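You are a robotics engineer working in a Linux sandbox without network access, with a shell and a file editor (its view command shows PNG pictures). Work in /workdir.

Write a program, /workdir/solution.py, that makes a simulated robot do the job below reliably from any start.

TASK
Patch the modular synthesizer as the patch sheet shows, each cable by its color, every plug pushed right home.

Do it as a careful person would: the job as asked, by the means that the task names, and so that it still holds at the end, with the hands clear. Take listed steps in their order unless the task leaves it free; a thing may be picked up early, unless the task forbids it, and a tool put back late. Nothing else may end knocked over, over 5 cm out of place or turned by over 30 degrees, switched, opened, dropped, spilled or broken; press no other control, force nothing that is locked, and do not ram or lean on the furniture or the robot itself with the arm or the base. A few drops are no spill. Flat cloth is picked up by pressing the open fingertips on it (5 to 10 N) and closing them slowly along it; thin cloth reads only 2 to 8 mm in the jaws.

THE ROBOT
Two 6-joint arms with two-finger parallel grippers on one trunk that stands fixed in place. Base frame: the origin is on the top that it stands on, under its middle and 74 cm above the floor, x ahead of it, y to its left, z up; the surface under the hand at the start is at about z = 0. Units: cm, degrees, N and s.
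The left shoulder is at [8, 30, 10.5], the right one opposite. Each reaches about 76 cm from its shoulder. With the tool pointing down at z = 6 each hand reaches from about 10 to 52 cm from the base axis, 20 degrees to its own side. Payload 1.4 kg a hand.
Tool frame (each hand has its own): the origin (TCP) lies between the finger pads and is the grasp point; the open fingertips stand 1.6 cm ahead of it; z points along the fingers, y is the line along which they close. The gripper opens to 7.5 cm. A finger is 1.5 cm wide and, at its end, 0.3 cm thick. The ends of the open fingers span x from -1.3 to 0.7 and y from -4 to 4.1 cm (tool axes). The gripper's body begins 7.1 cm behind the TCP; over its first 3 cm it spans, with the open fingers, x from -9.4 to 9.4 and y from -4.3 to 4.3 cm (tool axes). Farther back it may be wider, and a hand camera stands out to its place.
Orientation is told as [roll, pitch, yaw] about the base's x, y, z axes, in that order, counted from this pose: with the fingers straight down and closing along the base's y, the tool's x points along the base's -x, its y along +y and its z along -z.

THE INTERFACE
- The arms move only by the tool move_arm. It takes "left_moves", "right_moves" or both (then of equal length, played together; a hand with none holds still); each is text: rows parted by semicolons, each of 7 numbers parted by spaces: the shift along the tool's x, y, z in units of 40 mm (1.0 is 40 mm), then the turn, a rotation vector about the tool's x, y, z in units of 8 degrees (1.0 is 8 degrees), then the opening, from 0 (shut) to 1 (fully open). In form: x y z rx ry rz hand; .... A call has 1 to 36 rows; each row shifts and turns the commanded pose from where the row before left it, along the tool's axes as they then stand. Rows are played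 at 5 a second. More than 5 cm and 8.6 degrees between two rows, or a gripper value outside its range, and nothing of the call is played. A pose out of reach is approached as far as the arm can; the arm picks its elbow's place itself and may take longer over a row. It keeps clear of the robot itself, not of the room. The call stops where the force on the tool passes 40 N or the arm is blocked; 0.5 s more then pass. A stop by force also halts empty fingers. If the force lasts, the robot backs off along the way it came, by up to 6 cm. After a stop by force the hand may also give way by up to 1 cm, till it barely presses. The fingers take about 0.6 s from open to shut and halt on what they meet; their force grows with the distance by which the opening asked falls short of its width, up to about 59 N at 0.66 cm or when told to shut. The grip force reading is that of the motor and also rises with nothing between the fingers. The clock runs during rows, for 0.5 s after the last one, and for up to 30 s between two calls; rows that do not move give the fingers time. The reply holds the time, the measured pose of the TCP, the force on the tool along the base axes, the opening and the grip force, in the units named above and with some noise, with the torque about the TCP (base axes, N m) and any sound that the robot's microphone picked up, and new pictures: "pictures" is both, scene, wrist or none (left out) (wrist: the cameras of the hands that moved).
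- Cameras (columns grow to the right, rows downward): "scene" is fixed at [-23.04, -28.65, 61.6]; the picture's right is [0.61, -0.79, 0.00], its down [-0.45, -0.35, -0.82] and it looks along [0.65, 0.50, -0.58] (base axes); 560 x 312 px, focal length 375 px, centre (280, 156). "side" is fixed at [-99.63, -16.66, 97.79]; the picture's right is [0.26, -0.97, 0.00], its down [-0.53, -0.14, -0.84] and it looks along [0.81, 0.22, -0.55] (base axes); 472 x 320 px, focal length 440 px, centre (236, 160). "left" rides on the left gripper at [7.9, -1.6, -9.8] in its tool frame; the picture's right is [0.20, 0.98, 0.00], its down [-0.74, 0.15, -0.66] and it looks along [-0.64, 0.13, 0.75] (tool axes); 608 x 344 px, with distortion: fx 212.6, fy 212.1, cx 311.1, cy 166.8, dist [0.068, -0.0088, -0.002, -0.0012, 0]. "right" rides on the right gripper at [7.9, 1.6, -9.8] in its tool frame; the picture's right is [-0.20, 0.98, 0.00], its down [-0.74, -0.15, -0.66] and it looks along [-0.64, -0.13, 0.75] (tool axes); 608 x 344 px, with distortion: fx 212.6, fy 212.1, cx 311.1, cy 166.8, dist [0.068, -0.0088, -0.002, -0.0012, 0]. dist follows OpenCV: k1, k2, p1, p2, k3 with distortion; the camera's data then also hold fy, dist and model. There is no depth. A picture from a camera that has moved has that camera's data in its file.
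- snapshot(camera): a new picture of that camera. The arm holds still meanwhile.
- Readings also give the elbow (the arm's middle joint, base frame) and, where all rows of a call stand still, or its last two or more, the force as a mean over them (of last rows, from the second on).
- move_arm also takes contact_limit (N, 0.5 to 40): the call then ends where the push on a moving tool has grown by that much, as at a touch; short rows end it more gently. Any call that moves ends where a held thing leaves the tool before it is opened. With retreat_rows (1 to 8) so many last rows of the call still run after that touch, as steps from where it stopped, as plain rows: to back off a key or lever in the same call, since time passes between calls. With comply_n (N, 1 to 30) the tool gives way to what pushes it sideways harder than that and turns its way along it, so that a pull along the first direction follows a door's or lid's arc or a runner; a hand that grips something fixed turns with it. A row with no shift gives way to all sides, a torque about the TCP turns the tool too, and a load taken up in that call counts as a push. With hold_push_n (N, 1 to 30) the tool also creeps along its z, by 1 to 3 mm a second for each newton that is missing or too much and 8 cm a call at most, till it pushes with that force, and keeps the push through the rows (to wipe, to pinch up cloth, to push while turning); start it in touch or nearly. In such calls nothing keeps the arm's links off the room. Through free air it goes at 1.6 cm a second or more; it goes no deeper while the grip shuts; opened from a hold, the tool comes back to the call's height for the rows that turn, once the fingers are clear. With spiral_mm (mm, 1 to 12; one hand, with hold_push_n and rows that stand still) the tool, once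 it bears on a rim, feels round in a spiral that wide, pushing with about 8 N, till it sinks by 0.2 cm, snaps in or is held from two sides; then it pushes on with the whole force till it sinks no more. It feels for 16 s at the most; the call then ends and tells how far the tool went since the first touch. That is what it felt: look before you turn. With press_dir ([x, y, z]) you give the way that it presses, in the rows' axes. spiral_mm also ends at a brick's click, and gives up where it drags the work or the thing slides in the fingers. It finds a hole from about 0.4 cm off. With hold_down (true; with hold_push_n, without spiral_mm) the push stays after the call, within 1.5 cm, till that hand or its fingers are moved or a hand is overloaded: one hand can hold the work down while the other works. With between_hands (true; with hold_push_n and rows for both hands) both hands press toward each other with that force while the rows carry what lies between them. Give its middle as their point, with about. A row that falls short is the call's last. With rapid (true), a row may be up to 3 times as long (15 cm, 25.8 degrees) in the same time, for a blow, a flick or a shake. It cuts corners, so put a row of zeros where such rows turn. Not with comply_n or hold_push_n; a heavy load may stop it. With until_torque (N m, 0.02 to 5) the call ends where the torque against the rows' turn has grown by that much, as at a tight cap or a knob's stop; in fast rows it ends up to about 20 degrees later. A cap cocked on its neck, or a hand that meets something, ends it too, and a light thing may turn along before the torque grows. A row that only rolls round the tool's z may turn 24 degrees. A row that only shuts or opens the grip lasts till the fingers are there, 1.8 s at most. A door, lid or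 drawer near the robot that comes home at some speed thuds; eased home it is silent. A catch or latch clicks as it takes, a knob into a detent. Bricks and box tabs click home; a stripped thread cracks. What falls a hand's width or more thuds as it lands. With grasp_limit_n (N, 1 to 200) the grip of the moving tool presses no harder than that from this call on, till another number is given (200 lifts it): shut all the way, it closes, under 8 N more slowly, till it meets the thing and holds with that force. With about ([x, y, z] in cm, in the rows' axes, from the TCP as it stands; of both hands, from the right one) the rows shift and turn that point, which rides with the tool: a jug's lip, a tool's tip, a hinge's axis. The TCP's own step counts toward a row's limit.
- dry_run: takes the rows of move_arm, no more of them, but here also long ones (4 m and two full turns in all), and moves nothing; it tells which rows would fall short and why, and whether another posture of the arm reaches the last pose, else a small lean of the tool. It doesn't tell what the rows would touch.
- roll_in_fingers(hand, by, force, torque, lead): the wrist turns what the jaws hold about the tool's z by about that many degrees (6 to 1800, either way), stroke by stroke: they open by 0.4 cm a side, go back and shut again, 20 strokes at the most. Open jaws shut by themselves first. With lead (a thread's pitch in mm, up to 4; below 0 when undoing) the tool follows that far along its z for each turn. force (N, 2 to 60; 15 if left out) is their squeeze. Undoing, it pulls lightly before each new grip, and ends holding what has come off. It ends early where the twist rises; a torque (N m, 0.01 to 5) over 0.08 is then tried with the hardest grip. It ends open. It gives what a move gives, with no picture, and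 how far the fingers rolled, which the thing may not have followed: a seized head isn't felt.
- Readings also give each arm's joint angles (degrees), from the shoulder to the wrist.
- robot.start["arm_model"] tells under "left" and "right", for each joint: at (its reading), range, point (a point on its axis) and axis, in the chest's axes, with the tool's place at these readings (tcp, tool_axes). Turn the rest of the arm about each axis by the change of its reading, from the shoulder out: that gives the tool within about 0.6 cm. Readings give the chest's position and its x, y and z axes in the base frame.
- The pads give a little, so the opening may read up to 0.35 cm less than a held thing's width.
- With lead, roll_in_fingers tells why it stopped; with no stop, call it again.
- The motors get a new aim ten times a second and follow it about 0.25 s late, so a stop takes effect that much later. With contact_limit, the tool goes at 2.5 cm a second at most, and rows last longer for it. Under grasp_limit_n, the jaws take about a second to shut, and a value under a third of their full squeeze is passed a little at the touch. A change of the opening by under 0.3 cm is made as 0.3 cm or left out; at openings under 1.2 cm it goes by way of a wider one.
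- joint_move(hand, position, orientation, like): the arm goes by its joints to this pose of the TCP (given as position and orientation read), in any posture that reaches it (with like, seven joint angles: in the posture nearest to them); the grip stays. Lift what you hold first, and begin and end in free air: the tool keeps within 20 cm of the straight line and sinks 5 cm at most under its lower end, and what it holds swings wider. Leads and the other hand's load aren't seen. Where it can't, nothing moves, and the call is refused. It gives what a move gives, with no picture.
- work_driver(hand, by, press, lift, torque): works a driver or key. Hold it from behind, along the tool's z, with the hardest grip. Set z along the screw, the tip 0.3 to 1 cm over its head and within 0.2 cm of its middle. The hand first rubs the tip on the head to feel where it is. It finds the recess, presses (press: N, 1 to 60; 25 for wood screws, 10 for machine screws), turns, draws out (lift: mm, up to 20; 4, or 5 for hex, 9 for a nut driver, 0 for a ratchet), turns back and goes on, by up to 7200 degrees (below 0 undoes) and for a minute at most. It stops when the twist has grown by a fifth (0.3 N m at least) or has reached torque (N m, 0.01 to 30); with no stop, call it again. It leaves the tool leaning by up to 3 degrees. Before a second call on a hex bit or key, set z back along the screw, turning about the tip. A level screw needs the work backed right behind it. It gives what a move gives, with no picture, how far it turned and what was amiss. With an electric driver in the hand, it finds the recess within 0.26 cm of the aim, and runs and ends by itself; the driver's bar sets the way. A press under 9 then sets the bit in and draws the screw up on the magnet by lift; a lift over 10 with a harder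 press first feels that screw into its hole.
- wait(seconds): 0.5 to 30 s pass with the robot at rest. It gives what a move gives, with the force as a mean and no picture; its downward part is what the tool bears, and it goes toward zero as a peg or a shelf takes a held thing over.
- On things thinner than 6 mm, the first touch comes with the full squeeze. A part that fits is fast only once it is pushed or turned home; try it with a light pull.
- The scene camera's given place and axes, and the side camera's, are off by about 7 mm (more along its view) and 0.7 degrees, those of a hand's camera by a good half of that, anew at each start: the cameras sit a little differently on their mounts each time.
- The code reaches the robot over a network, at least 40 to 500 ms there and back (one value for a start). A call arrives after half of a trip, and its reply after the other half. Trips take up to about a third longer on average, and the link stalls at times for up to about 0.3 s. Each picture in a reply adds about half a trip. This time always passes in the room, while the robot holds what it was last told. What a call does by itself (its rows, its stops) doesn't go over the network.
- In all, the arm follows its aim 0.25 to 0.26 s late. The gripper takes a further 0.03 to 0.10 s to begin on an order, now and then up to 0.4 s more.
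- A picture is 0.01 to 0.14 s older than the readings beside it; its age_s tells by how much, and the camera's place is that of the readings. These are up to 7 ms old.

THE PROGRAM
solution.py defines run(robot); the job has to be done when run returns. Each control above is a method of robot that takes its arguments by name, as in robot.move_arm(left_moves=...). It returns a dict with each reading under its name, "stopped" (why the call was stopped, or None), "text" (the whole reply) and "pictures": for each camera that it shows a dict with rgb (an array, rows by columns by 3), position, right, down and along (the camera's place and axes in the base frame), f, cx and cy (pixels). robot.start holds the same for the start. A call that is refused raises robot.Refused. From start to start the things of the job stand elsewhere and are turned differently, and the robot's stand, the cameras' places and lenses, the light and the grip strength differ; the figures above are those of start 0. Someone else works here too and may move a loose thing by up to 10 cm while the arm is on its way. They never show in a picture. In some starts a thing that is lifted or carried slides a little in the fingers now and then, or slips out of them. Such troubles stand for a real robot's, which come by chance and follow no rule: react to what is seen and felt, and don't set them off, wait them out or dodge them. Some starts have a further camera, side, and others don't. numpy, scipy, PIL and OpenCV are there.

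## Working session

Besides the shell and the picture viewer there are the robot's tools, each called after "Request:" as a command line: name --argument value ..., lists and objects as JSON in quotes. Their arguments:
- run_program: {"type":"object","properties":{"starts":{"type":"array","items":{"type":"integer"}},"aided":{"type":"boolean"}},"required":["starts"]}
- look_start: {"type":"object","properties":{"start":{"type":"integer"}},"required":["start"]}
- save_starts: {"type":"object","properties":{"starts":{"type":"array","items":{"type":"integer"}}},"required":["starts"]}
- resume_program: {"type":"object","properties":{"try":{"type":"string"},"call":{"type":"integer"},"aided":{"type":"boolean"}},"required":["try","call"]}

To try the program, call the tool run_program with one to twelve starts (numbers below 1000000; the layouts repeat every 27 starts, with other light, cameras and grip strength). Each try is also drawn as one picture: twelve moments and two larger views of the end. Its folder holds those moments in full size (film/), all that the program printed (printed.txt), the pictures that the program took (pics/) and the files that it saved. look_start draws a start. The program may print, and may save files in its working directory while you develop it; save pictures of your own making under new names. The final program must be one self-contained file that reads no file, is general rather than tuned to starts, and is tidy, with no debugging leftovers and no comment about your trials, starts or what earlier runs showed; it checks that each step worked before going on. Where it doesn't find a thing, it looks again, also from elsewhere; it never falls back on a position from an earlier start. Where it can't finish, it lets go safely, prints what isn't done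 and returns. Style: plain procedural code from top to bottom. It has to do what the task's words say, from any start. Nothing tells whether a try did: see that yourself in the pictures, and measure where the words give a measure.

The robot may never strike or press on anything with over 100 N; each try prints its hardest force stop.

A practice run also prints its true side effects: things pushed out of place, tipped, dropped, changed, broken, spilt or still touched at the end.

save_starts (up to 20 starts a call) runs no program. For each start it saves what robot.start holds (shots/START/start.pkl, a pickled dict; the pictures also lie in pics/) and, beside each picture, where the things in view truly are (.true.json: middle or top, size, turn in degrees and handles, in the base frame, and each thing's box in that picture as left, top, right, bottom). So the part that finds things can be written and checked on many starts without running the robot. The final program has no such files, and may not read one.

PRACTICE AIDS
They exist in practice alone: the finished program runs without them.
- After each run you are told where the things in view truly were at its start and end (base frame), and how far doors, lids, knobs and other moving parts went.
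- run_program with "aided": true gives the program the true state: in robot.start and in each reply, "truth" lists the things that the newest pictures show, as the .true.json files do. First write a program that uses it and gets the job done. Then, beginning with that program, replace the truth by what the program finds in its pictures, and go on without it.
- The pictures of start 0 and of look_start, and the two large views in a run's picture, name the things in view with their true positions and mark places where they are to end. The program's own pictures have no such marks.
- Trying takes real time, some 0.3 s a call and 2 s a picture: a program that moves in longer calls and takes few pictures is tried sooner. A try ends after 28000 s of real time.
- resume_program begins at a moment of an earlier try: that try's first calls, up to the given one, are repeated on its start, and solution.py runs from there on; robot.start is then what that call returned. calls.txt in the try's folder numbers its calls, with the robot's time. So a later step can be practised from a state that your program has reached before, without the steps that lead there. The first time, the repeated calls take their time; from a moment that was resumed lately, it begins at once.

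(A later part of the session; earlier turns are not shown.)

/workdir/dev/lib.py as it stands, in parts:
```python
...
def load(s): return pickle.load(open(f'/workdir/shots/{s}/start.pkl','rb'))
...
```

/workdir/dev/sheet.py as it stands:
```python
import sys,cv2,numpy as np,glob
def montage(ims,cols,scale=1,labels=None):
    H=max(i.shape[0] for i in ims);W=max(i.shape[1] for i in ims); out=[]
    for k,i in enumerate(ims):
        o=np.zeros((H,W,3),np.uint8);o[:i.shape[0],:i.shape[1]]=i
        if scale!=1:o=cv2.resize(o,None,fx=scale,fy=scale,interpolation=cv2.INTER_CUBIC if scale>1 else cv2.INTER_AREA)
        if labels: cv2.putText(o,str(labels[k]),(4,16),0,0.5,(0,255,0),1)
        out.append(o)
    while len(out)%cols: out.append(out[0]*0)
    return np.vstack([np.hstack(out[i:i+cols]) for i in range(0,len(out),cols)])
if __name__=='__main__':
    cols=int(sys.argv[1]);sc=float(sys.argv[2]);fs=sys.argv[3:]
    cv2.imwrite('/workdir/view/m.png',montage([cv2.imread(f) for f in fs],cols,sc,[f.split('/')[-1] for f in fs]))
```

```bash
cd /workdir && cat src/c_cam.py src/d_panel.py dev/lib.py dev/t8.py
```

```text
# ---------------------------------------------------------------- cameras

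def view_of(name, picture):
    lens = (picture["f"], picture.get("fy", picture["f"]), picture["cx"], picture["cy"],
            tuple(np.asarray(picture.get("dist", np.zeros(5)), float)))
    axes = np.column_stack([picture["right"], picture["down"], picture["along"]])
    rgb = np.ascontiguousarray(picture["rgb"], np.uint8)
    return {"name": name, "rgb": rgb, "grey": rgb.astype(np.float32).mean(2), "lens": lens,
            "p": np.array(picture["position"], float), "R": Rotation.from_matrix(axes).as_matrix(),
            "free": np.ones(rgb.shape[:2], np.uint8)}


def project(view, points):
    """Pixels of points; those behind or far beside the camera get -1000."""
    fx, fy, cx, cy, (k1, k2, p1, p2, k3) = view["lens"]
    local = (np.asarray(points, float) - view["p"]) @ view["R"]
    depth = np.maximum(local[..., 2], 1e-3)
    x, y = local[..., 0] / depth, local[..., 1] / depth
    r2 = x * x + y * y
    radial = 1 + r2 * (k1 + r2 * (k2 + r2 * k3))
    pixels = np.stack([cx + fx * (x * radial + 2 * p1 * x * y + p2 * (r2 + 2 * x * x)),
                       cy + fy * (y * radial + p1 * (r2 + 2 * y * y) + 2 * p2 * x * y)], -1)
    pixels[r2 > 4.5] = -1000
    return pixels


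def undistort(lens, pixels):
    fx, fy, cx, cy, dist = lens
    matrix = np.array([[fx, 0, cx], [0, fy, cy], [0, 0, 1.0]])
    flat = cv2.undistortPoints(np.asarray(pixels, float).reshape(-1, 1, 2), matrix, np.array(dist))
    return np.column_stack([flat[:, 0], np.ones(len(flat))]).reshape(*np.shape(pixels)[:-1], 3)


def rays(view, pixels):
    return unit(undistort(view["lens"], pixels) @ view["R"].T)


@lru_cache(maxsize=8)
def ray_table(lens, shape, fine):
    rows, columns = (np.mgrid[:shape[0] * fine, :shape[1] * fine] + 0.5) / fine - 0.5
    return undistort(lens, np.stack([columns, rows], -1)).astype(np.float32)


def sample(image, pixels, border=0):
    pixels = np.asarray(pixels, np.float32)
    grid = pixels.reshape(-1, pixels.shape[-2], 2)
    values = cv2.remap(image, grid, None, cv2.INTER_LINEAR, borderValue=border)
    return values.reshape(pixels.shape[:-1] + image.shape[2:])


def blur(image, sigma):
    return cv2.GaussianBlur(image, (0, 0), sigma)


def moved(view, change):
    """The view shifted by change[:3] and turned by change[3:]."""
    return dict(view, p=view["p"] + change[:3], R=turn(change[3:]) @ view["R"])


# ---------------------------------------------------------------- the panel
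# Panel axes: u along the row of modules, v towards the knobs, from the middle of the face.

MODULES = ("SEQUENCER", "OSCILLATOR", "FILTER", "ENVELOPE", "AMPLIFIER")
MODULE_WIDTH = 7.62
PANEL_HEIGHT = 5.0
ROW_V = {"out": -4.2, "in": -0.3}
JACK_UV = {(row, column): np.array([(column // 2 - 2) * MODULE_WIDTH + (1.8 if column % 2 else -1.8), v])
           for row, v in ROW_V.items() for column in range(10)}
ART_SPAN = np.array([22.0, 8.0])
ART_STEP = 0.04


@lru_cache(maxsize=1)
def panel_art():
    """The panel's face as a grey picture, u to the right and v downwards."""
    u, v = np.meshgrid(*(np.arange(-s, s + 1e-6, ART_STEP) for s in ART_SPAN))
    across = np.abs((u + 2.5 * MODULE_WIDTH) % MODULE_WIDTH - MODULE_WIDTH / 2)
    beside = np.abs(across - 1.8)
    art = np.full(u.shape, 165, np.float32)
    art[(across < 3.42) & (v > -5.7) & (v < -2.22)] = 45
    art[(beside < 1.15) & (np.abs(v + 3.0) < 0.3)] = 90
    art[(beside < 1.15) & (np.abs(v - 0.87) < 0.28)] = 125
    art[(across < 2.7) & (np.abs(v - 2.45) < 0.35)] = 115
    for row in ROW_V.values():
        art[np.hypot(beside, v - row) < 0.57] = 115
        art[np.hypot(beside, v - row) < 0.2] = 8
    art[np.hypot(across - 3.41, np.abs(v) - 6.07) < 0.22] = 100
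    art[np.hypot(beside, v - 5.0) < 0.85] = 20
    art[across > 3.78] = 70
    art[np.abs(u) > 2.5 * MODULE_WIDTH] = 50
    art[v < -6.43] = 25
    art[v > 6.43] = 90
    return blur(art, 0.8)


def on_plane(plane, uv):
    """Base-frame points of (u, v) on a plane, given as its origin and axes."""
    return plane[0] + np.asarray(uv) @ plane[1][:, :2].T


def level_plane(x, y, yaw):
    return np.array([x, y, PANEL_HEIGHT]), turn([0, 0, yaw])


def contrast(image, valid, sigma):
    """Brighter or darker than the surroundings, from -1 to 1; 0 where nothing is seen."""
    level = np.log(image + 12) * valid
    return np.tanh((level - blur(level, sigma) / (blur(valid, sigma) + 1e-3)) / 0.3) * valid


def flattened(view, plane, span, step):
    """The contrast picture of a plane as the view shows it."""
    u, v = np.meshgrid(*(np.arange(-s, s + 1e-6, step) for s in span))
    pixels = project(view, on_plane(plane, np.stack([u, v], -1)))
    scale = step * view["lens"][0] / np.linalg.norm(plane[0] - view["p"])
    valid = (sample(view["free"].astype(np.float32), pixels) > 0.99).astype(np.float32)
    return contrast(sample(blur(view["grey"], max(0.3, 0.35 * scale)), pixels), valid, 1.5 / step)


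@lru_cache(maxsize=4)
def panel_pattern(step):
    u, v = np.meshgrid(*(np.arange(-s, s + 1e-6, step) for s in ART_SPAN))
    art = sample(blur(panel_art(), 0.45 * step / ART_STEP), (np.stack([u, v], -1) + ART_SPAN) / ART_STEP)
    return contrast(art, np.ones_like(art), 1.5 / step) * (v < 4.0)


def best_shift(view, plane, reach, step=0.25):
    """How well, and at what shift within reach, the panel's pattern matches on a plane."""
    pattern = panel_pattern(step)
    scores = cv2.matchTemplate(flattened(view, plane, ART_SPAN + reach, step), pattern, cv2.TM_CCORR)
    _, best, _, where = cv2.minMaxLoc(scores)
    return best / float((pattern * pattern).sum()), np.array(where) * step - reach


def rendered_panel(view, plane):
    shape = view["grey"].shape
    local = ray_table(view["lens"], shape, 2) @ (view["R"].T @ plane[1]).astype(np.float32)
    eye = ((view["p"] - plane[0]) @ plane[1]).astype(np.float32)
    uv = eye[:2] + local[..., :2] * (eye[2] / np.maximum(-local[..., 2:], 1e-3))
    art = sample(panel_art(), np.clip((uv + ART_SPAN) / ART_STEP, -5, 5000), 60)
    return blur(cv2.resize(art, shape[::-1], interpolation=cv2.INTER_AREA), 0.7)


def peak(scores):
    """Height and sub-pixel place of the best score, or None if it lies on the border."""
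    _, best, _, (x, y) = cv2.minMaxLoc(scores)
    if not (0 < x < scores.shape[1] - 1 and 0 < y < scores.shape[0] - 1):
        return None
    offsets = [(a - c) / (2 * min(a - 2 * best + c, -1e-6))
               for a, c in (scores[y, [x - 1, x + 1]], scores[[y - 1, y + 1], x])]
    return best, np.array([x, y]) + offsets


def panel_marks(view, plane, reach, size):
    """Pairs of points on the plane and the pixels where the view shows them."""
    borders = [((k - 2.5) * MODULE_WIDTH, v) for k in range(6) for v in (-5.9, -2.2)]
    marks = np.array([*JACK_UV.values(), *borders])
    expected = rendered_panel(view, plane)
    corners = project(view, on_plane(plane, marks[:, None] + size * np.array([[1, 0], [0, 1], [-1, 0], [0, -1]])))
    points = on_plane(plane, marks)
    height, width = expected.shape
    found = []
    for point, pixel, box in zip(points, project(view, points), corners):
        x, y = np.round(pixel).astype(int)
        w, h = np.clip(np.ptp(box, axis=0) / 2, 4, 30).astype(int)
        left, right, top, bottom = max(x - w, reach), min(x + w + 1, width - reach), max(y - h, reach), min(y + h + 1, height - reach)
        if right - left < 1.6 * w or bottom - top < 1.6 * h or view["free"][top:bottom, left:right].mean() < 0.9:
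            continue
        window = view["grey"][top - reach:bottom + reach, left - reach:right + reach]
        match = peak(cv2.matchTemplate(window, expected[top:bottom, left:right], cv2.TM_CCOEFF_NORMED))
        if match and match[0] > 0.7:
            found.append((point, pixel + match[1] - reach))
    return np.array([f[0] for f in found]), np.array([f[1] for f in found])


def fit_view(view, points, pixels, doubt, slack):
    """Moves the camera, within about doubt (cm, degrees), so that points fall on pixels."""
    weights = np.repeat(1 / np.array(doubt), 3)

    def misfit(change):
        errors = project(moved(view, change), points) - pixels
        size = np.linalg.norm(errors, axis=1, keepdims=True) / slack + 1e-9
        return np.r_[(errors / slack * np.sqrt(np.log1p(size ** 2)) / size).ravel() * 2, change * weights]

    result = moved(view, least_squares(misfit, np.zeros(6), method="lm", max_nfev=200).x)
    return result, np.linalg.norm(project(result, points) - pixels, axis=1)


def register(view, plane, doubt):
    """The view with its camera's place corrected against the panel, or None."""
    fitted = view
    if doubt[1] > 2:
        trials = [moved(view, np.r_[0, 0, 0, a, b, c]) for a in (-5, 0, 5) for b in (-5, 0, 5) for c in (-4, 0, 4)]
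        matches = [best_shift(trial, plane, 5.0) for trial in trials]
        index = max(range(len(trials)), key=lambda i: matches[i][0])
        fitted = moved(trials[index], np.r_[-plane[1][:, :2] @ matches[index][1], 0, 0, 0])
    for reach, size, slack in ((12, 1.8, 3.0), (6, 1.2, 1.2), (3, 0.85, 0.5), (2, 0.85, 0.4)):
        points, pixels = panel_marks(fitted, plane, reach, size)
        if len(points) >= 4:
            fitted, errors = fit_view(fitted, points, pixels, doubt, slack)
    if len(points) < 7 or (errors < 0.7).sum() < max(7, 0.6 * len(points)):
        return None
    return dict(fitted, marks=(points[errors < 0.7], pixels[errors < 0.7]))


import glob,pickle,json,time,sys
import numpy as np
np.set_printoptions(suppress=True,linewidth=200,precision=2)
for f in sorted(glob.glob('/workdir/src/[a-y]_*.py')): exec(compile(open(f).read(),f,'exec'))
from sheet import montage
def load(s): return pickle.load(open(f'/workdir/shots/{s}/start.pkl','rb'))
def truth(s):
    T={}
    for f in glob.glob(f'/workdir/shots/{s}/pics/*true.json'):
        for t in json.load(open(f))['things']: T[t['name'],tuple(t['centre'])]=t
    return list(T.values())
def show(ims,cols=3,scale=1,labels=None): cv2.imwrite('/workdir/view/m.png',montage([i[...,::-1] if i.ndim==3 else np.dstack([i]*3) for i in ims],cols,scale,labels))
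from lib import *
import kin
q=np.array([20,30,80,40,15,-30.]); print(tool_pose('left',q)[0],kin.fk('left',q)[0], joints_of('left',*tool_pose('left',np.array([q,q+5]))))
print(gravity_torques('left',q), joint_torques('left',q,tool_pose('left',q)[0],-UP*10), kin.jac('left',q).T@[0,0,-10,0,0,0])
def find_panel(view):
    step=0.5; pattern=panel_pattern(step); best=[]
    for yaw in range(-150,-29,3):
        score,shift=best_shift(view,level_plane(45,-8,yaw),35,step)
        best.append((score,yaw,on_plane(level_plane(45,-8,yaw),shift)))
    best.sort(key=lambda b:-b[0]); b=best[0]
    other=max(c[0] for c in best if abs(c[1]-b[1])>12)
    return b,other
for s in range(40):
    st=load(s); T=[t for t in truth(s) if 'synth' in t['name']]
    line=f'{s:2d} '
    for n in ('scene','side'):
        if n not in st['pictures']: continue
        t0=time.time(); v=view_of(n,st['pictures'][n]); b,o=find_panel(v)
        r=register(v,level_plane(b[2][0],b[2][1],b[1]),(1,1))
        e=(b[2][:2]-T[0]['centre'][:2], b[1]-T[0]['yaw']) if T else (b[2][:2],b[1])
        line+=f'| {n} {b[0]:.2f} {o:.2f} {e[0]} {e[1]} reg {len(r["marks"][0]) if r else 0} '
    print(line)
print(time.time()-t0)
```

```bash
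cd /workdir && cat dev/base.py; cat dev/e12.py
```

```text
import numpy as np, math, pickle, os, time
from scipy.spatial.transform import Rotation as Rot
R0=np.diag([-1.,1,-1])
SIDE={'left':1,'right':-1}
LO=np.array([-148,-88,2,-88,2,-118.]); HI=np.array([148,118,175,88,178,118.])
def unit(v): v=np.asarray(v,float); return v/np.linalg.norm(v)
def rot(axis,deg): return Rot.from_rotvec(unit(axis)*np.radians(deg)).as_matrix()
def from_rpy(o): return Rot.from_euler('xyz',o,degrees=True).as_matrix()@R0
def to_rpy(R): return Rot.from_matrix(R@R0).as_euler('xyz',degrees=True)
def fk(hand,q):
    """q: own convention (yaw ccw, shoulder, elbow, pitch, side(0=straight), roll)"""
    Rz=rot([0,0,1],q[0]); p=np.array([6,30*SIDE[hand],10.5])+Rz@[2,0,0]
    pts=[p]
    R=Rz@rot([0,1,0],q[1]); p=p+R@[0,0,26.4]; pts.append(p)
    R=R@rot([0,1,0],q[2]); p=p+R@[-6,0,24.5]; pts.append(p)
    R=R@rot([0,1,0],q[3]); p=p+R@[0,0,7.4]; pts.append(p)
    R=R@rot([1,0,0],q[4])@rot([0,0,1],q[5]); p=p+R@[4.4,0,16.63]; pts.append(p)
    return p,R,pts
def ik(hand,p,R):
    w=p-R@[4.4,0,16.63]-[6,30*SIDE[hand],10.5]
    yaw=math.atan2(w[1],w[0]); c,s=math.cos(yaw),math.sin(yaw)
    M=np.array([[c,s,0],[-s,c,0],[0,0,1]])@R
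    side=math.asin(max(-1,min(1,-M[1,2]))); tot=math.atan2(M[0,2],M[2,2])%(2*math.pi)
    roll=math.atan2(M[1,0],M[1,1])
    r=math.hypot(w[0],w[1])-2-7.4*math.sin(tot); h=w[2]-7.4*math.cos(tot)
    a,b=26.4,math.hypot(6,24.5)
    ce=(r*r+h*h-a*a-b*b)/(2*a*b)
    if abs(ce)>1: return None
    e=math.acos(ce); sh=math.atan2(r,h)-math.atan2(b*math.sin(e),a+b*math.cos(e))
    el=e+math.atan2(6,24.5)
    return np.degrees([yaw,sh,el,tot-sh-el,side,roll])
QLO=np.array([-148,-88,16,-88,-88,-118.]); QHI=np.array([148,118,175,88,88,118.])
def margin(q): return -99 if q is None else min((q-QLO).min(),(QHI-q).min())
class G: pass
S=G()
def pose(h,r=None):
    r=r or S.last
    return np.array(r[h+'_position'],float),from_rpy(r[h+'_orientation'])
def init(robot):
    S.robot=robot; S.last=robot.start; S.cmd={h:pose(h) for h in SIDE}; S.open={h:min(1,robot.start[h+'_grip_width']/7.49) for h in SIDE}; S.log=[]
def rows_for(h,poses,op):
    p,R=S.cmd[h]; out=[]
    for p2,R2 in poses:
        d=R.T@(p2-p)/4; w=Rot.from_matrix(R.T@R2).as_rotvec(degrees=True)/8
        out.append(' '.join(f'{v:.4f}' for v in [*d,*w,op])); p,R=p2,R2
    S.cmd[h]=(p,R); return out
def line(a,b,step=2.5,trn=6):
    w=Rot.from_matrix(a[1].T@b[1]).as_rotvec()
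    n=max(1,math.ceil(np.linalg.norm(b[0]-a[0])/step),math.ceil(np.degrees(np.linalg.norm(w))/trn))
    return [(a[0]+(b[0]-a[0])*i/n,a[1]@Rot.from_rotvec(w*i/n).as_matrix()) for i in range(1,n+1)]
def jline(h,a,b,step=2.5,trn=6):
    qa,qb=ik(h,*a),ik(h,*b)
    for n in range(1,200):
        P=[a]+[fk(h,qa+(qb-qa)*i/n)[:2] for i in range(1,n+1)]
        if all(len(line(P[i],P[i+1],step,trn))==1 for i in range(n)): return P[1:]
def keep(tag,r):
    S.last=r; S.log.append((tag,{h:S.cmd[h] for h in SIDE},dict(r)))
def play(h,poses,op=None,tag='',**kw):
    if op is not None: S.open[h]=op
    rows=rows_for(h,poses,S.open[h]); t=time.time()
    for i in range(0,len(rows),36):
        k=dict(kw)
        if i+36<len(rows): k.pop('pictures',None)
        r=S.robot.move_arm(**{h+'_moves':'; '.join(rows[i:i+36])},**k); keep(tag,r)
        if 'out of reach' in r['text']: print([l for l in r['text'].split('\n') if 'out of reach' in l])
        if r['stopped']: break
    p,R=pose(h)
    if 0: print(tag,h,'t',r['clock'],'err',(p-S.cmd[h][0]).round(2),Rot.from_matrix(R@S.cmd[h][1].T).as_rotvec(degrees=True).round(1),'p',p,'F',r[h+'_contact_force'],'w',r[h+'_grip_width'],r[h+'_grip_force'],r['stopped'] or '',f'{time.time()-t:.1f}s')
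    return r
def go(h,p,R,j=False,step=2.5,trn=6,**kw):
    b=(np.array(p,float),R)
    if margin(ik(h,*b))<0: print('UNREACHABLE',ik(h,*b))
    return play(h,jline(h,S.cmd[h],b,step,trn) if j else line(S.cmd[h],b,step,trn),**kw)
def snap(cam,tag=''):
    r=S.robot.snapshot(camera=cam); S.log.append((tag,dict(S.cmd),dict(r))); return r
def tool(az,tilt,roll=0):
    """fingers tilted from straight down toward azimuth az; roll 0: camera on the under side"""
    return rot([0,0,1],az)@rot([0,1,0],-tilt)@R0@rot([0,0,1],roll)
def dump(): pickle.dump(S.log,open('log.pkl','wb'))
def things(r,name): return [t for t in r.get('truth',[]) if name in t['name']]
def look_pose(h,cam,target,px=(311,80),spin=0):
    sg=SIDE[h]; C=np.c_[[0.2*sg,0.98,0],[-0.74,0.15*sg,-0.66],[-0.64,0.13*sg,0.75]]
    d=unit(C@[(px[0]-311)/212,(px[1]-167)/212,1]); w=unit(np.array(target,float)-cam)
    R=rot(w,spin)@Rot.align_vectors([w,[0,0,-1]],[d,[1,0,0]],weights=[1e3,1])[0].as_matrix()
    return np.array(cam)-R@[7.9,-1.6*sg,-9.8],R
def jac(h,q):
    p,R,_=fk(h,q); J=np.zeros((6,6))
    for i in range(6):
        d=np.zeros(6);d[i]=1e-3; p2,R2,_=fk(h,q+d)
        J[:3,i]=(p2-p)/np.radians(1e-3)/100; J[3:,i]=Rot.from_matrix(R2@R.T).as_rotvec()/np.radians(1e-3)
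    return J
def run(robot):
    init(robot)
    np.set_printoptions(suppress=True,precision=1,linewidth=200)
    h='right'
    az=-35; rr=30; P=np.array([6+rr*math.cos(math.radians(az)),-30+rr*math.sin(math.radians(az)),0])
    for roll,tilts in ((180,(10,20,26,30,34,38,42,46)),(0,(30,42,46,50,54))):
      go(h,P+[0,0,8],tool(az,0),j=True,op=0.35)
      for tilt in tilts:
        R=tool(az+(90 if roll else -90),tilt,roll)
        go(h,P+[0,0,5],R,j=True); r=go(h,P+[0,0,-1.8],R,step=0.6)
        p,R2=pose(h); print(roll,tilt,'z',p[2],'tilt',round(math.degrees(math.acos(-R2[2,2])),1),'tip z',round((p+R2@[0,0,1.5])[2],2),r[h+'_contact_force'],r[h+'_torque'])
        if tilt in (38,) : snap('side'); snap('scene')
        go(h,P+[0,0,5],R)
```

```bash
cd /workdir && python3 dev/sheet.py 2 1.4 start0/pics/000_scene.png start0/pics/000_side.png start0/pics/000_left.png start0/pics/000_right.png && ls runs/009_start5/pics | head -80 && cat start0/pics/000_scene.true.json 2>/dev/null | head -60; ls shots/5/pics
```

```text
031_right.json
031_right.png
035_right.json
035_right.png
037_right.json
037_right.png
041_right.json
041_right.png
044_right.json
044_right.png
047_right.json
047_right.png
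049_right.json
049_right.png
051_left.json
051_left.png
052_right.json
052_right.png
053_right.json
053_right.png
054_right.json
054_right.png
055_right.json
055_right.png
057_left.json
057_left.png
058_right.json
058_right.png
059_right.json
059_right.png
060_right.json
060_right.png
062_left.json
062_left.png
063_right.json
063_right.png
064_right.json
064_right.png
065_right.json
065_right.png
067_right.json
067_right.png
068_left.json
068_left.png
069_right.json
069_right.png
070_right.json
070_right.png
072_right.json
072_right.png
074_right.json
074_right.png
074_scene.json
074_scene.png
075_left.json
075_left.png
076_side.json
076_side.png
000_left.json
000_left.png
000_left.true.json
000_right.json
000_right.png
000_right.true.json
000_scene.json
000_scene.png
000_scene.true.json
000_side.json
000_side.png
000_side.true.json
```

View /workdir/view/m.png

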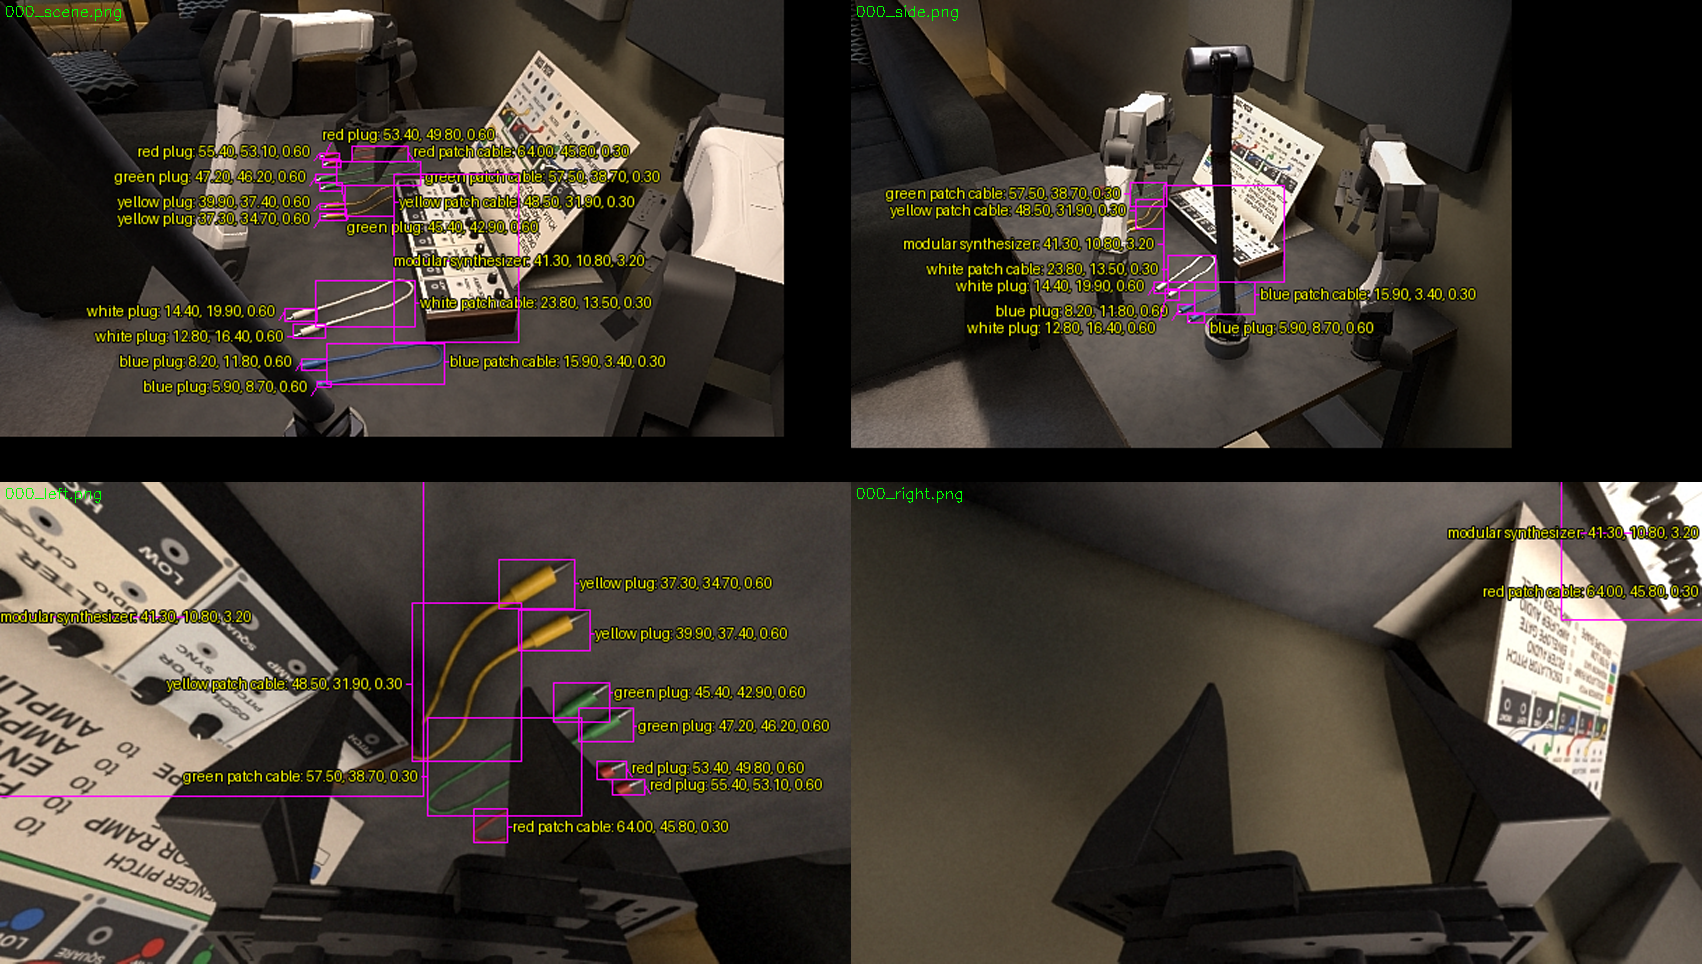

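View /workdir/view/lay0.png

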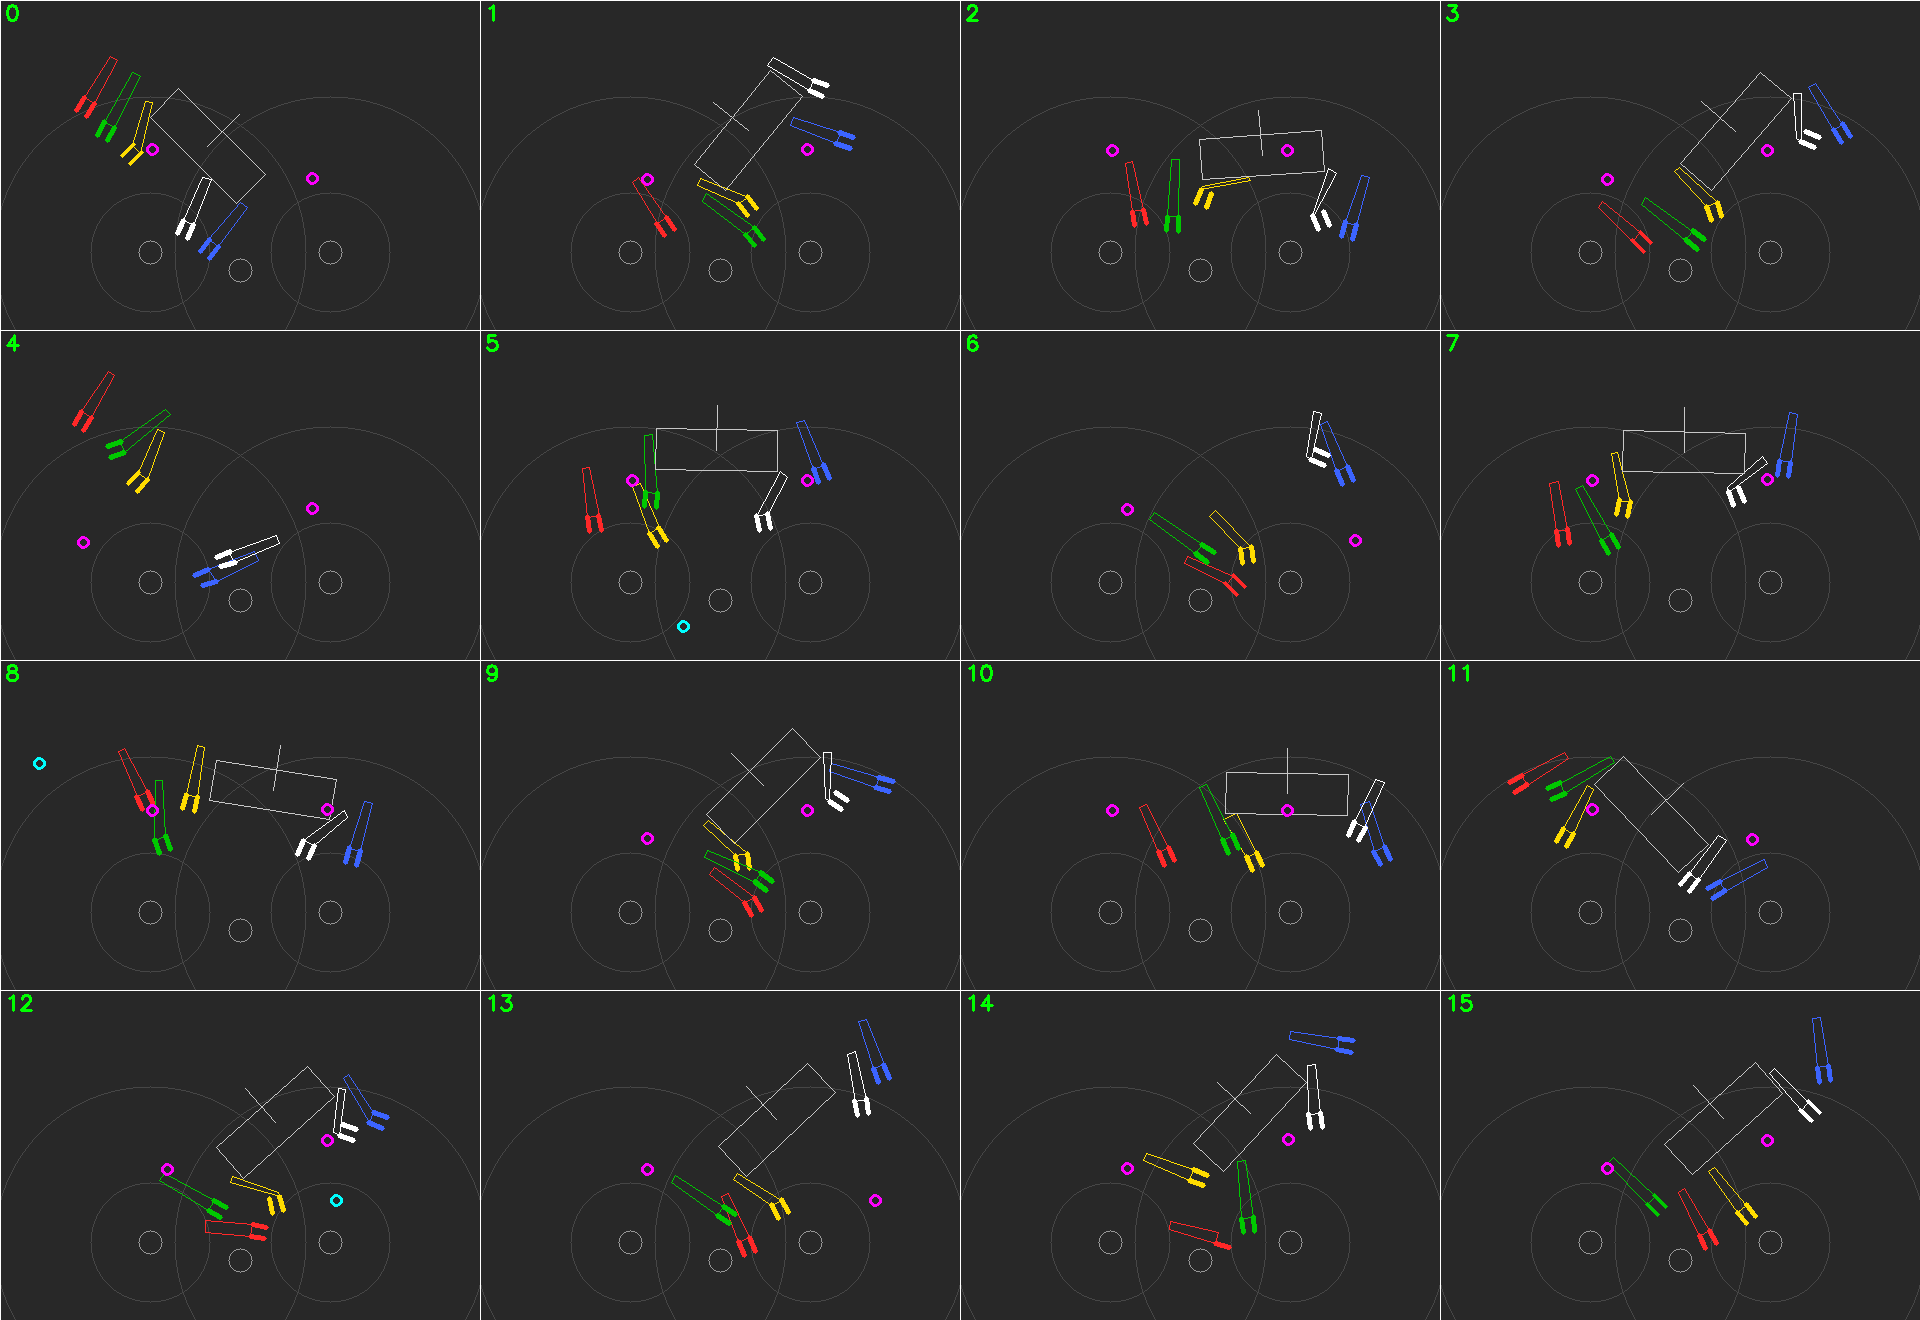

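```bash
cd /workdir && P=runs/009_start5/pics; python3 dev/sheet.py 3 1 $P/031_right.png $P/035_right.png $P/037_right.png $P/044_right.png $P/047_right.png $P/049_right.png $P/051_left.png $P/054_right.png $P/055_right.png $P/057_left.png $P/074_scene.png $P/075_left.png; cat shots/5/pics/000_scene.true.json | head -c 1500
```

```text
{"time_s": 0.0, "things": [{"name": "yellow patch cable", "centre": [31.2, 25.2, 0.3], "corners": [[37.8, 29.2, 0.2], [22.1, 23.5, 0.6], [24.1, 20.3, 0.6], [38.9, 26.5, 0.2]], "top_z": 0.6, "box": [207, 175, 238, 224]}, {"name": "yellow plug", "centre": [20.1, 22.3, 0.6], "size": [1.2, 1.2, 5.1], "yaw": -58.0, "tilt": 90, "foot_top_z": [0.0, 1.2], "box": [228, 223, 238, 236]}, {"name": "yellow plug", "centre": [22.1, 19.1, 0.6], "size": [1.2, 1.2, 5.1], "yaw": -58.0, "tilt": 90, "foot_top_z": [0.0, 1.2], "box": [237, 216, 247, 228]}, {"name": "red patch cable", "centre": [36.6, 43.5, 0.3], "corners": [[43.7, 46.0, 0.2], [27.6, 44.1, 0.6], [28.1, 40.3, 0.6], [44.2, 43.5, 0.2]], "top_z": 0.6, "box": [154, 166, 169, 214]}, {"name": "red plug", "centre": [25.3, 43.8, 0.6], "size": [1.2, 1.2, 5.1], "yaw": -82.0, "tilt": 90, "foot_top_z": [0.0, 1.2], "box": [162, 214, 167, 230]}, {"name": "red plug", "centre": [25.8, 40.0, 0.6], "size": [1.2, 1.2, 5.1], "yaw": -82.0, "tilt": 90, "foot_top_z": [0.0, 1.2]}, {"name": "green patch cable", "centre": [46.0, 23.5, 0.3], "corners": [[54.9, 25.2, 0.2], [36.0, 24.7, 0.6], [35.6, 20.9, 0.6], [55.1, 22.6, 0.2]], "top_z": 0.6, "box": [217, 130, 234, 183]}, {"name": "green plug", "centre": [33.6, 24.9, 0.6], "size": [1.2, 1.2, 5.1], "yaw": -95.0, "tilt": 90, "foot_top_z": [0.0, 1.2], "box": [220, 183, 223, 198]}, {"name": "green plug", "centre": [33.3, 21.1, 0.6], "size": [1.2, 1.2, 5.1], "yaw": -95.0, "tilt":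 90, "foot_top_z": [0.0, 1.2], "box"
```

View /workdir/view/m.png

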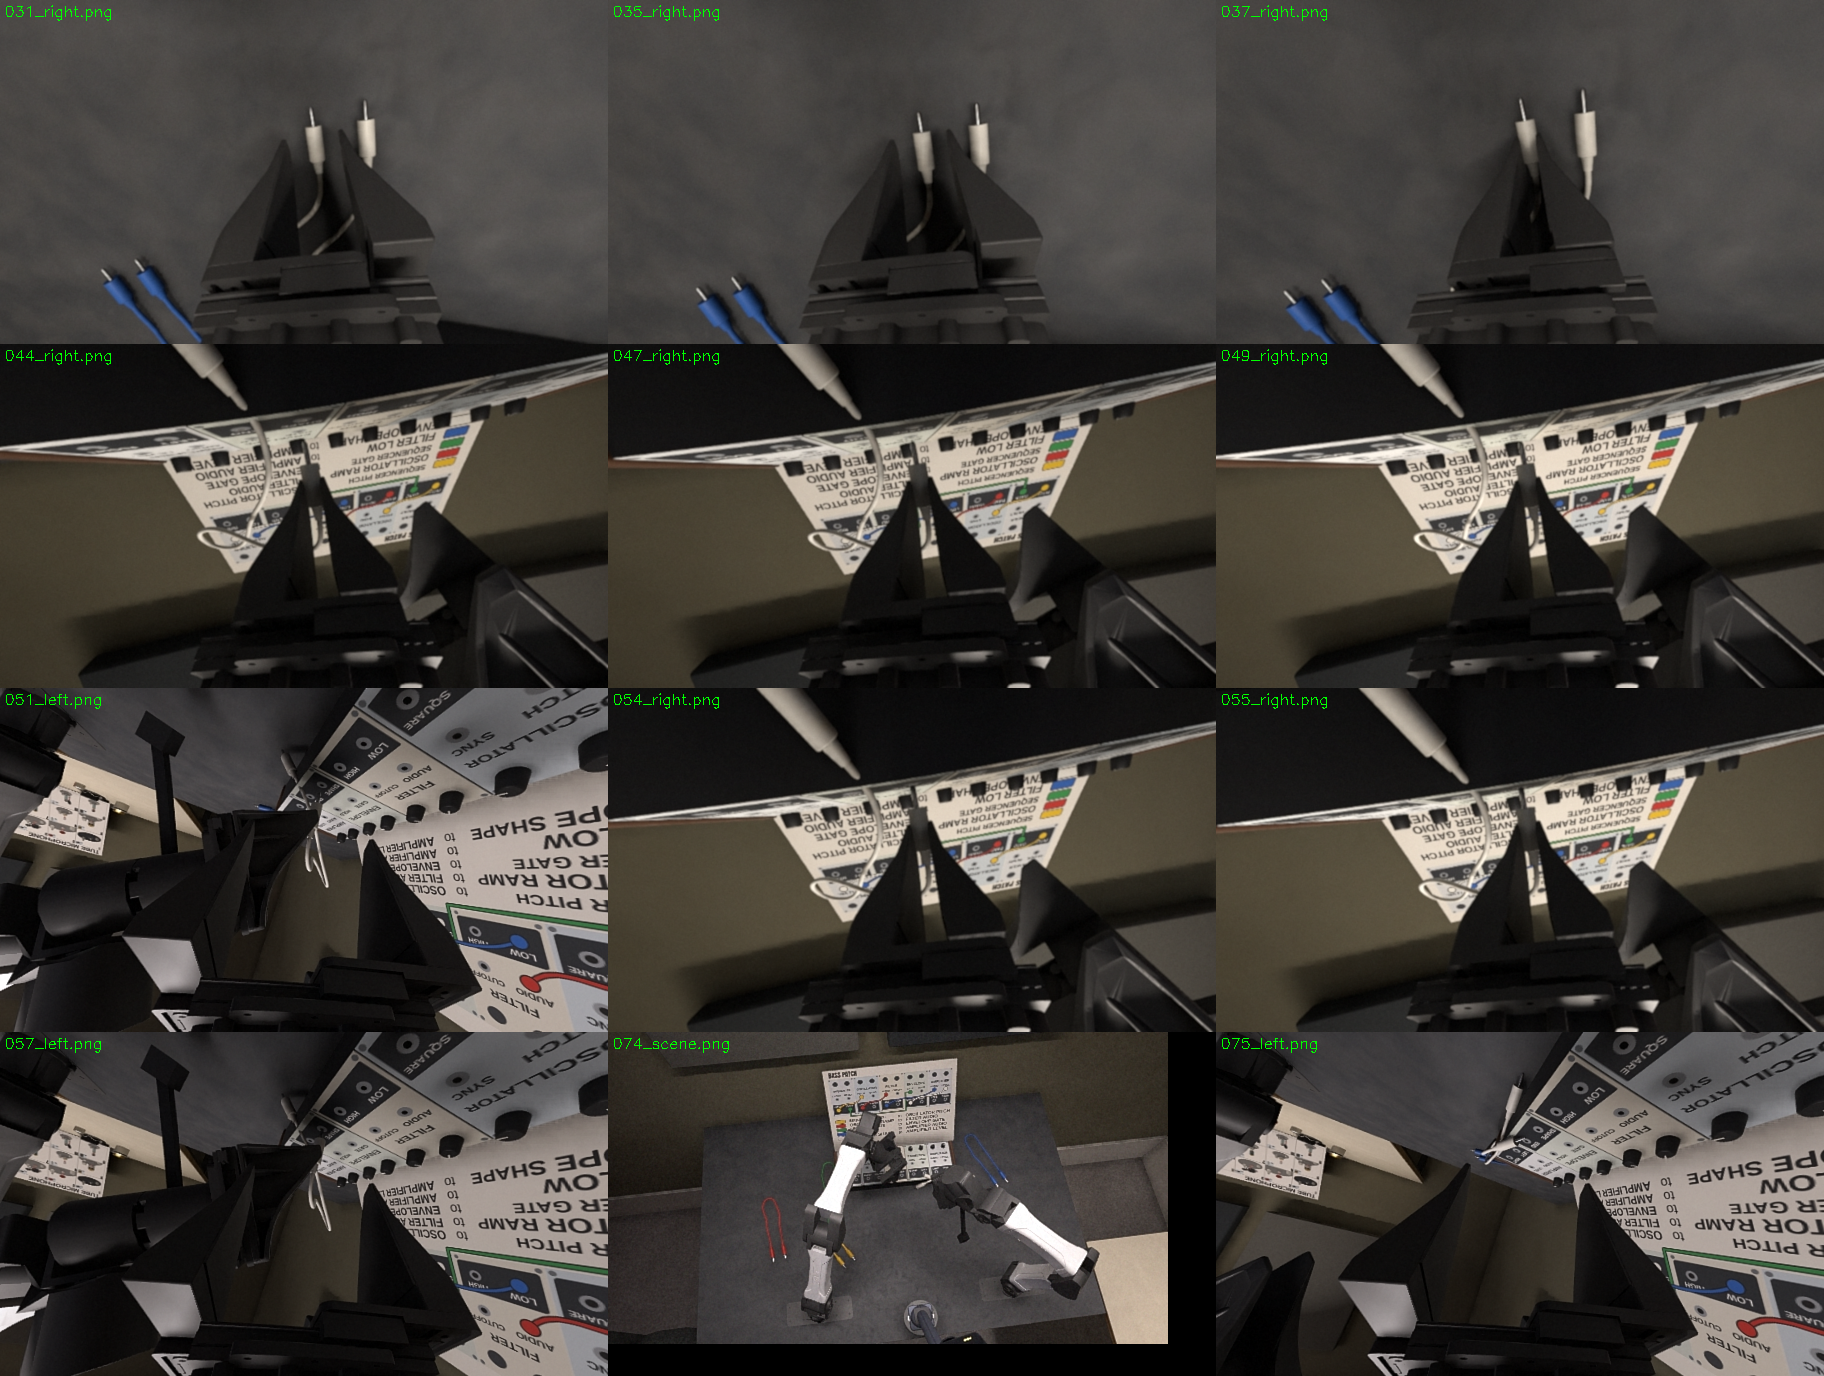

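```bash
cd /workdir && cat runs/009_start5/pics/031_right.json; echo; python3 - <<'E'
import pickle
st=pickle.load(open('shots/0/start.pkl','rb'))
for k,v in st.items():
    if k=='pictures':
        for n,p in v.items(): print(n,{a:b for a,b in p.items() if a!='rgb'})
    elif k not in('arm_model','text'): print(k,v)
L=pickle.load(open('runs/015_start5/log.pkl','rb'))
for t,c,r in L:
    if 'snap' in r['text'] and 'heard' in r['text']: print(r['text']); print(r.keys()); break
E
```

```text
{"position": [23.7, -15.56, 17.08], "right": [-0.0258, 0.9953, -0.0933], "down": [0.9643, 0.0494, 0.26], "along": [0.2634, -0.0832, -0.9611], "f": 212.6, "cx": 311.1, "cy": 166.8, "fy": 212.1, "dist": [0.068, -0.0088, -0.002, -0.0012, 0], "model": "radial", "age_s": 0.036}
stopped None
clock 0.0
left_position [40.08, 29.23, 12.26]
left_orientation [-1.2, -0.4, 0.5]
left_contact_force [-0.5, -0.2, 0.8]
left_torque [-0.02, -0.03, -0.01]
left_grip_width 7.49
left_grip_force 0.0
left_joint angles [0.6, 25.0, 0.0, 74.5, 80.1, 88.8, 1.1]
left_elbow [19.1, 29.9, 34.42]
right_position [30.35, -24.1, 18.17]
right_orientation [8.5, -28.7, -1.4]
right_contact_force [0.2, -0.6, -0.1]
right_torque [0.0, -0.01, -0.01]
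right_grip_width 7.49
right_grip_force 0.0
right_joint angles [9.9, -21.3, 0.0, 111.2, 60.4, 87.0, 9.9]
right_elbow [-1.51, -31.3, 35.12]
chest position [0.0, -0.0, 10.5]
chest axes [[1.0, 0.0, 0.0], [0.0, 1.0, 0.0], [0.0, 0.0, 1.0]]
scene {'position': array([-23.04, -28.65,  61.6 ]), 'right': array([ 0.6132, -0.79  ,  0.    ]), 'down': array([-0.4545, -0.3528, -0.8179]), 'along': array([ 0.6461,  0.5015, -0.5754]), 'f': 374.6, 'cx': 280.0, 'cy': 156.0, 'age_s': 0.019}
right {'position': array([ 18.75, -23.66,  23.11]), 'right': array([0.1313, 0.9655, 0.2252]), 'down': array([ 0.3409, -0.2573,  0.9042]), 'along': array([ 0.9309, -0.0418, -0.3629]), 'f': 212.6, 'cx': 311.1, 'cy': 166.8, 'fy': 212.1, 'dist': array([ 0.068 , -0.0088, -0.002 , -0.0012,  0.    ]), 'model': 'radial', 'age_s': 0.026}
left {'position': array([32.19, 27.7 , 22.07]), 'right': array([-0.2113,  0.9772, -0.0218]), 'down': array([0.7329, 0.1732, 0.658 ]), 'along': array([ 0.6468,  0.123 , -0.7527]), 'f': 212.6, 'cx': 311.1, 'cy': 166.8, 'fy': 212.1, 'dist': array([ 0.068 , -0.0088, -0.002 , -0.0012,  0.    ]), 'model': 'radial', 'age_s': 0.015}
side {'position': array([-99.63, -16.66,  97.79]), 'right': array([ 0.2611, -0.9653,  0.    ]), 'down': array([-0.527 , -0.1425, -0.8378]), 'along': array([ 0.8088,  0.2187, -0.5459]), 'f': 439.6, 'cx': 236.0, 'cy': 160.0, 'age_s': 0.036}
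clock: 138.1
left_position: [38.58, 24.63, 19.65]
left_orientation: [-0.5, -20.5, -20.9]
left_contact_force: [1.9, -0.7, 0.8]
left_torque: [-0.05, -0.06, -0.07]
left_grip_width: 7.47
left_grip_force: 0.1
left_joint angles: [8.5, 5.7, 0.0, 82.2, 72.2, 85.2, -11.7]
left_elbow: [10.5, 29.32, 36.8]
right_position: [45.46, -5.31, 7.37]
right_orientation: [0.2, -17.1, 25.3]
right_contact_force: [-0.7, -1.0, 19.7]
right_torque: [0.11, -0.16, -0.01]
right_grip_width: 1.05
right_grip_force: 59.1
right_joint angles: [32.1, 38.6, 0.0, 64.1, 60.3, 91.8, 6.4]
right_elbow: [21.59, -20.19, 31.1]
right joints allow a turn about the tool's z of: [110.0, -130.0]
chest position: [-0.02, -0.02, 10.5]
chest axes: [[1.0, 0.0, 0.0003], [0.0, 1.0, 0.0], [-0.0003, 0.0, 1.0]]
heard: snap
dict_keys(['stopped', 'text', 'clock', 'left_position', 'left_orientation', 'left_contact_force', 'left_torque', 'left_grip_width', 'left_grip_force', 'left_joint angles', 'left_elbow', 'right_position', 'right_orientation', 'right_contact_force', 'right_torque', 'right_grip_width', 'right_grip_force', 'right_joint angles', 'right_elbow', "right joints allow a turn about the tool's z of", 'chest position', 'chest axes', 'heard', 'truth', 'pictures'])
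```

```bash
cd /workdir && cat dev/sheet.py; python3 - <<'E'
import cv2,glob
import numpy as np
a=cv2.imread('runs/009_start5/pics/051_left.png'); b=cv2.imread('runs/009_start5/pics/076_side.png')
a=cv2.resize(a[:,:400],None,fx=2,fy=2,interpolation=cv2.INTER_CUBIC); a=(255*(a/255.)**.6).astype(np.uint8)
b=cv2.resize(b,None,fx=688/320,fy=688/320,interpolation=cv2.INTER_CUBIC); b=(255*(b/255.)**.6).astype(np.uint8)
cv2.imwrite('view/m.png',np.hstack([a,b]))
E
```

```text
import sys,cv2,numpy as np,glob
def montage(ims,cols,scale=1,labels=None):
    H=max(i.shape[0] for i in ims);W=max(i.shape[1] for i in ims); out=[]
    for k,i in enumerate(ims):
        o=np.zeros((H,W,3),np.uint8);o[:i.shape[0],:i.shape[1]]=i
        if scale!=1:o=cv2.resize(o,None,fx=scale,fy=scale,interpolation=cv2.INTER_CUBIC if scale>1 else cv2.INTER_AREA)
        if labels: cv2.putText(o,str(labels[k]),(4,16),0,0.5,(0,255,0),1)
        out.append(o)
    while len(out)%cols: out.append(out[0]*0)
    return np.vstack([np.hstack(out[i:i+cols]) for i in range(0,len(out),cols)])
if __name__=='__main__':
    cols=int(sys.argv[1]);sc=float(sys.argv[2]);fs=sys.argv[3:]
    cv2.imwrite('/workdir/view/m.png',montage([cv2.imread(f) for f in fs],cols,sc,[f.split('/')[-1] for f in fs]))
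```

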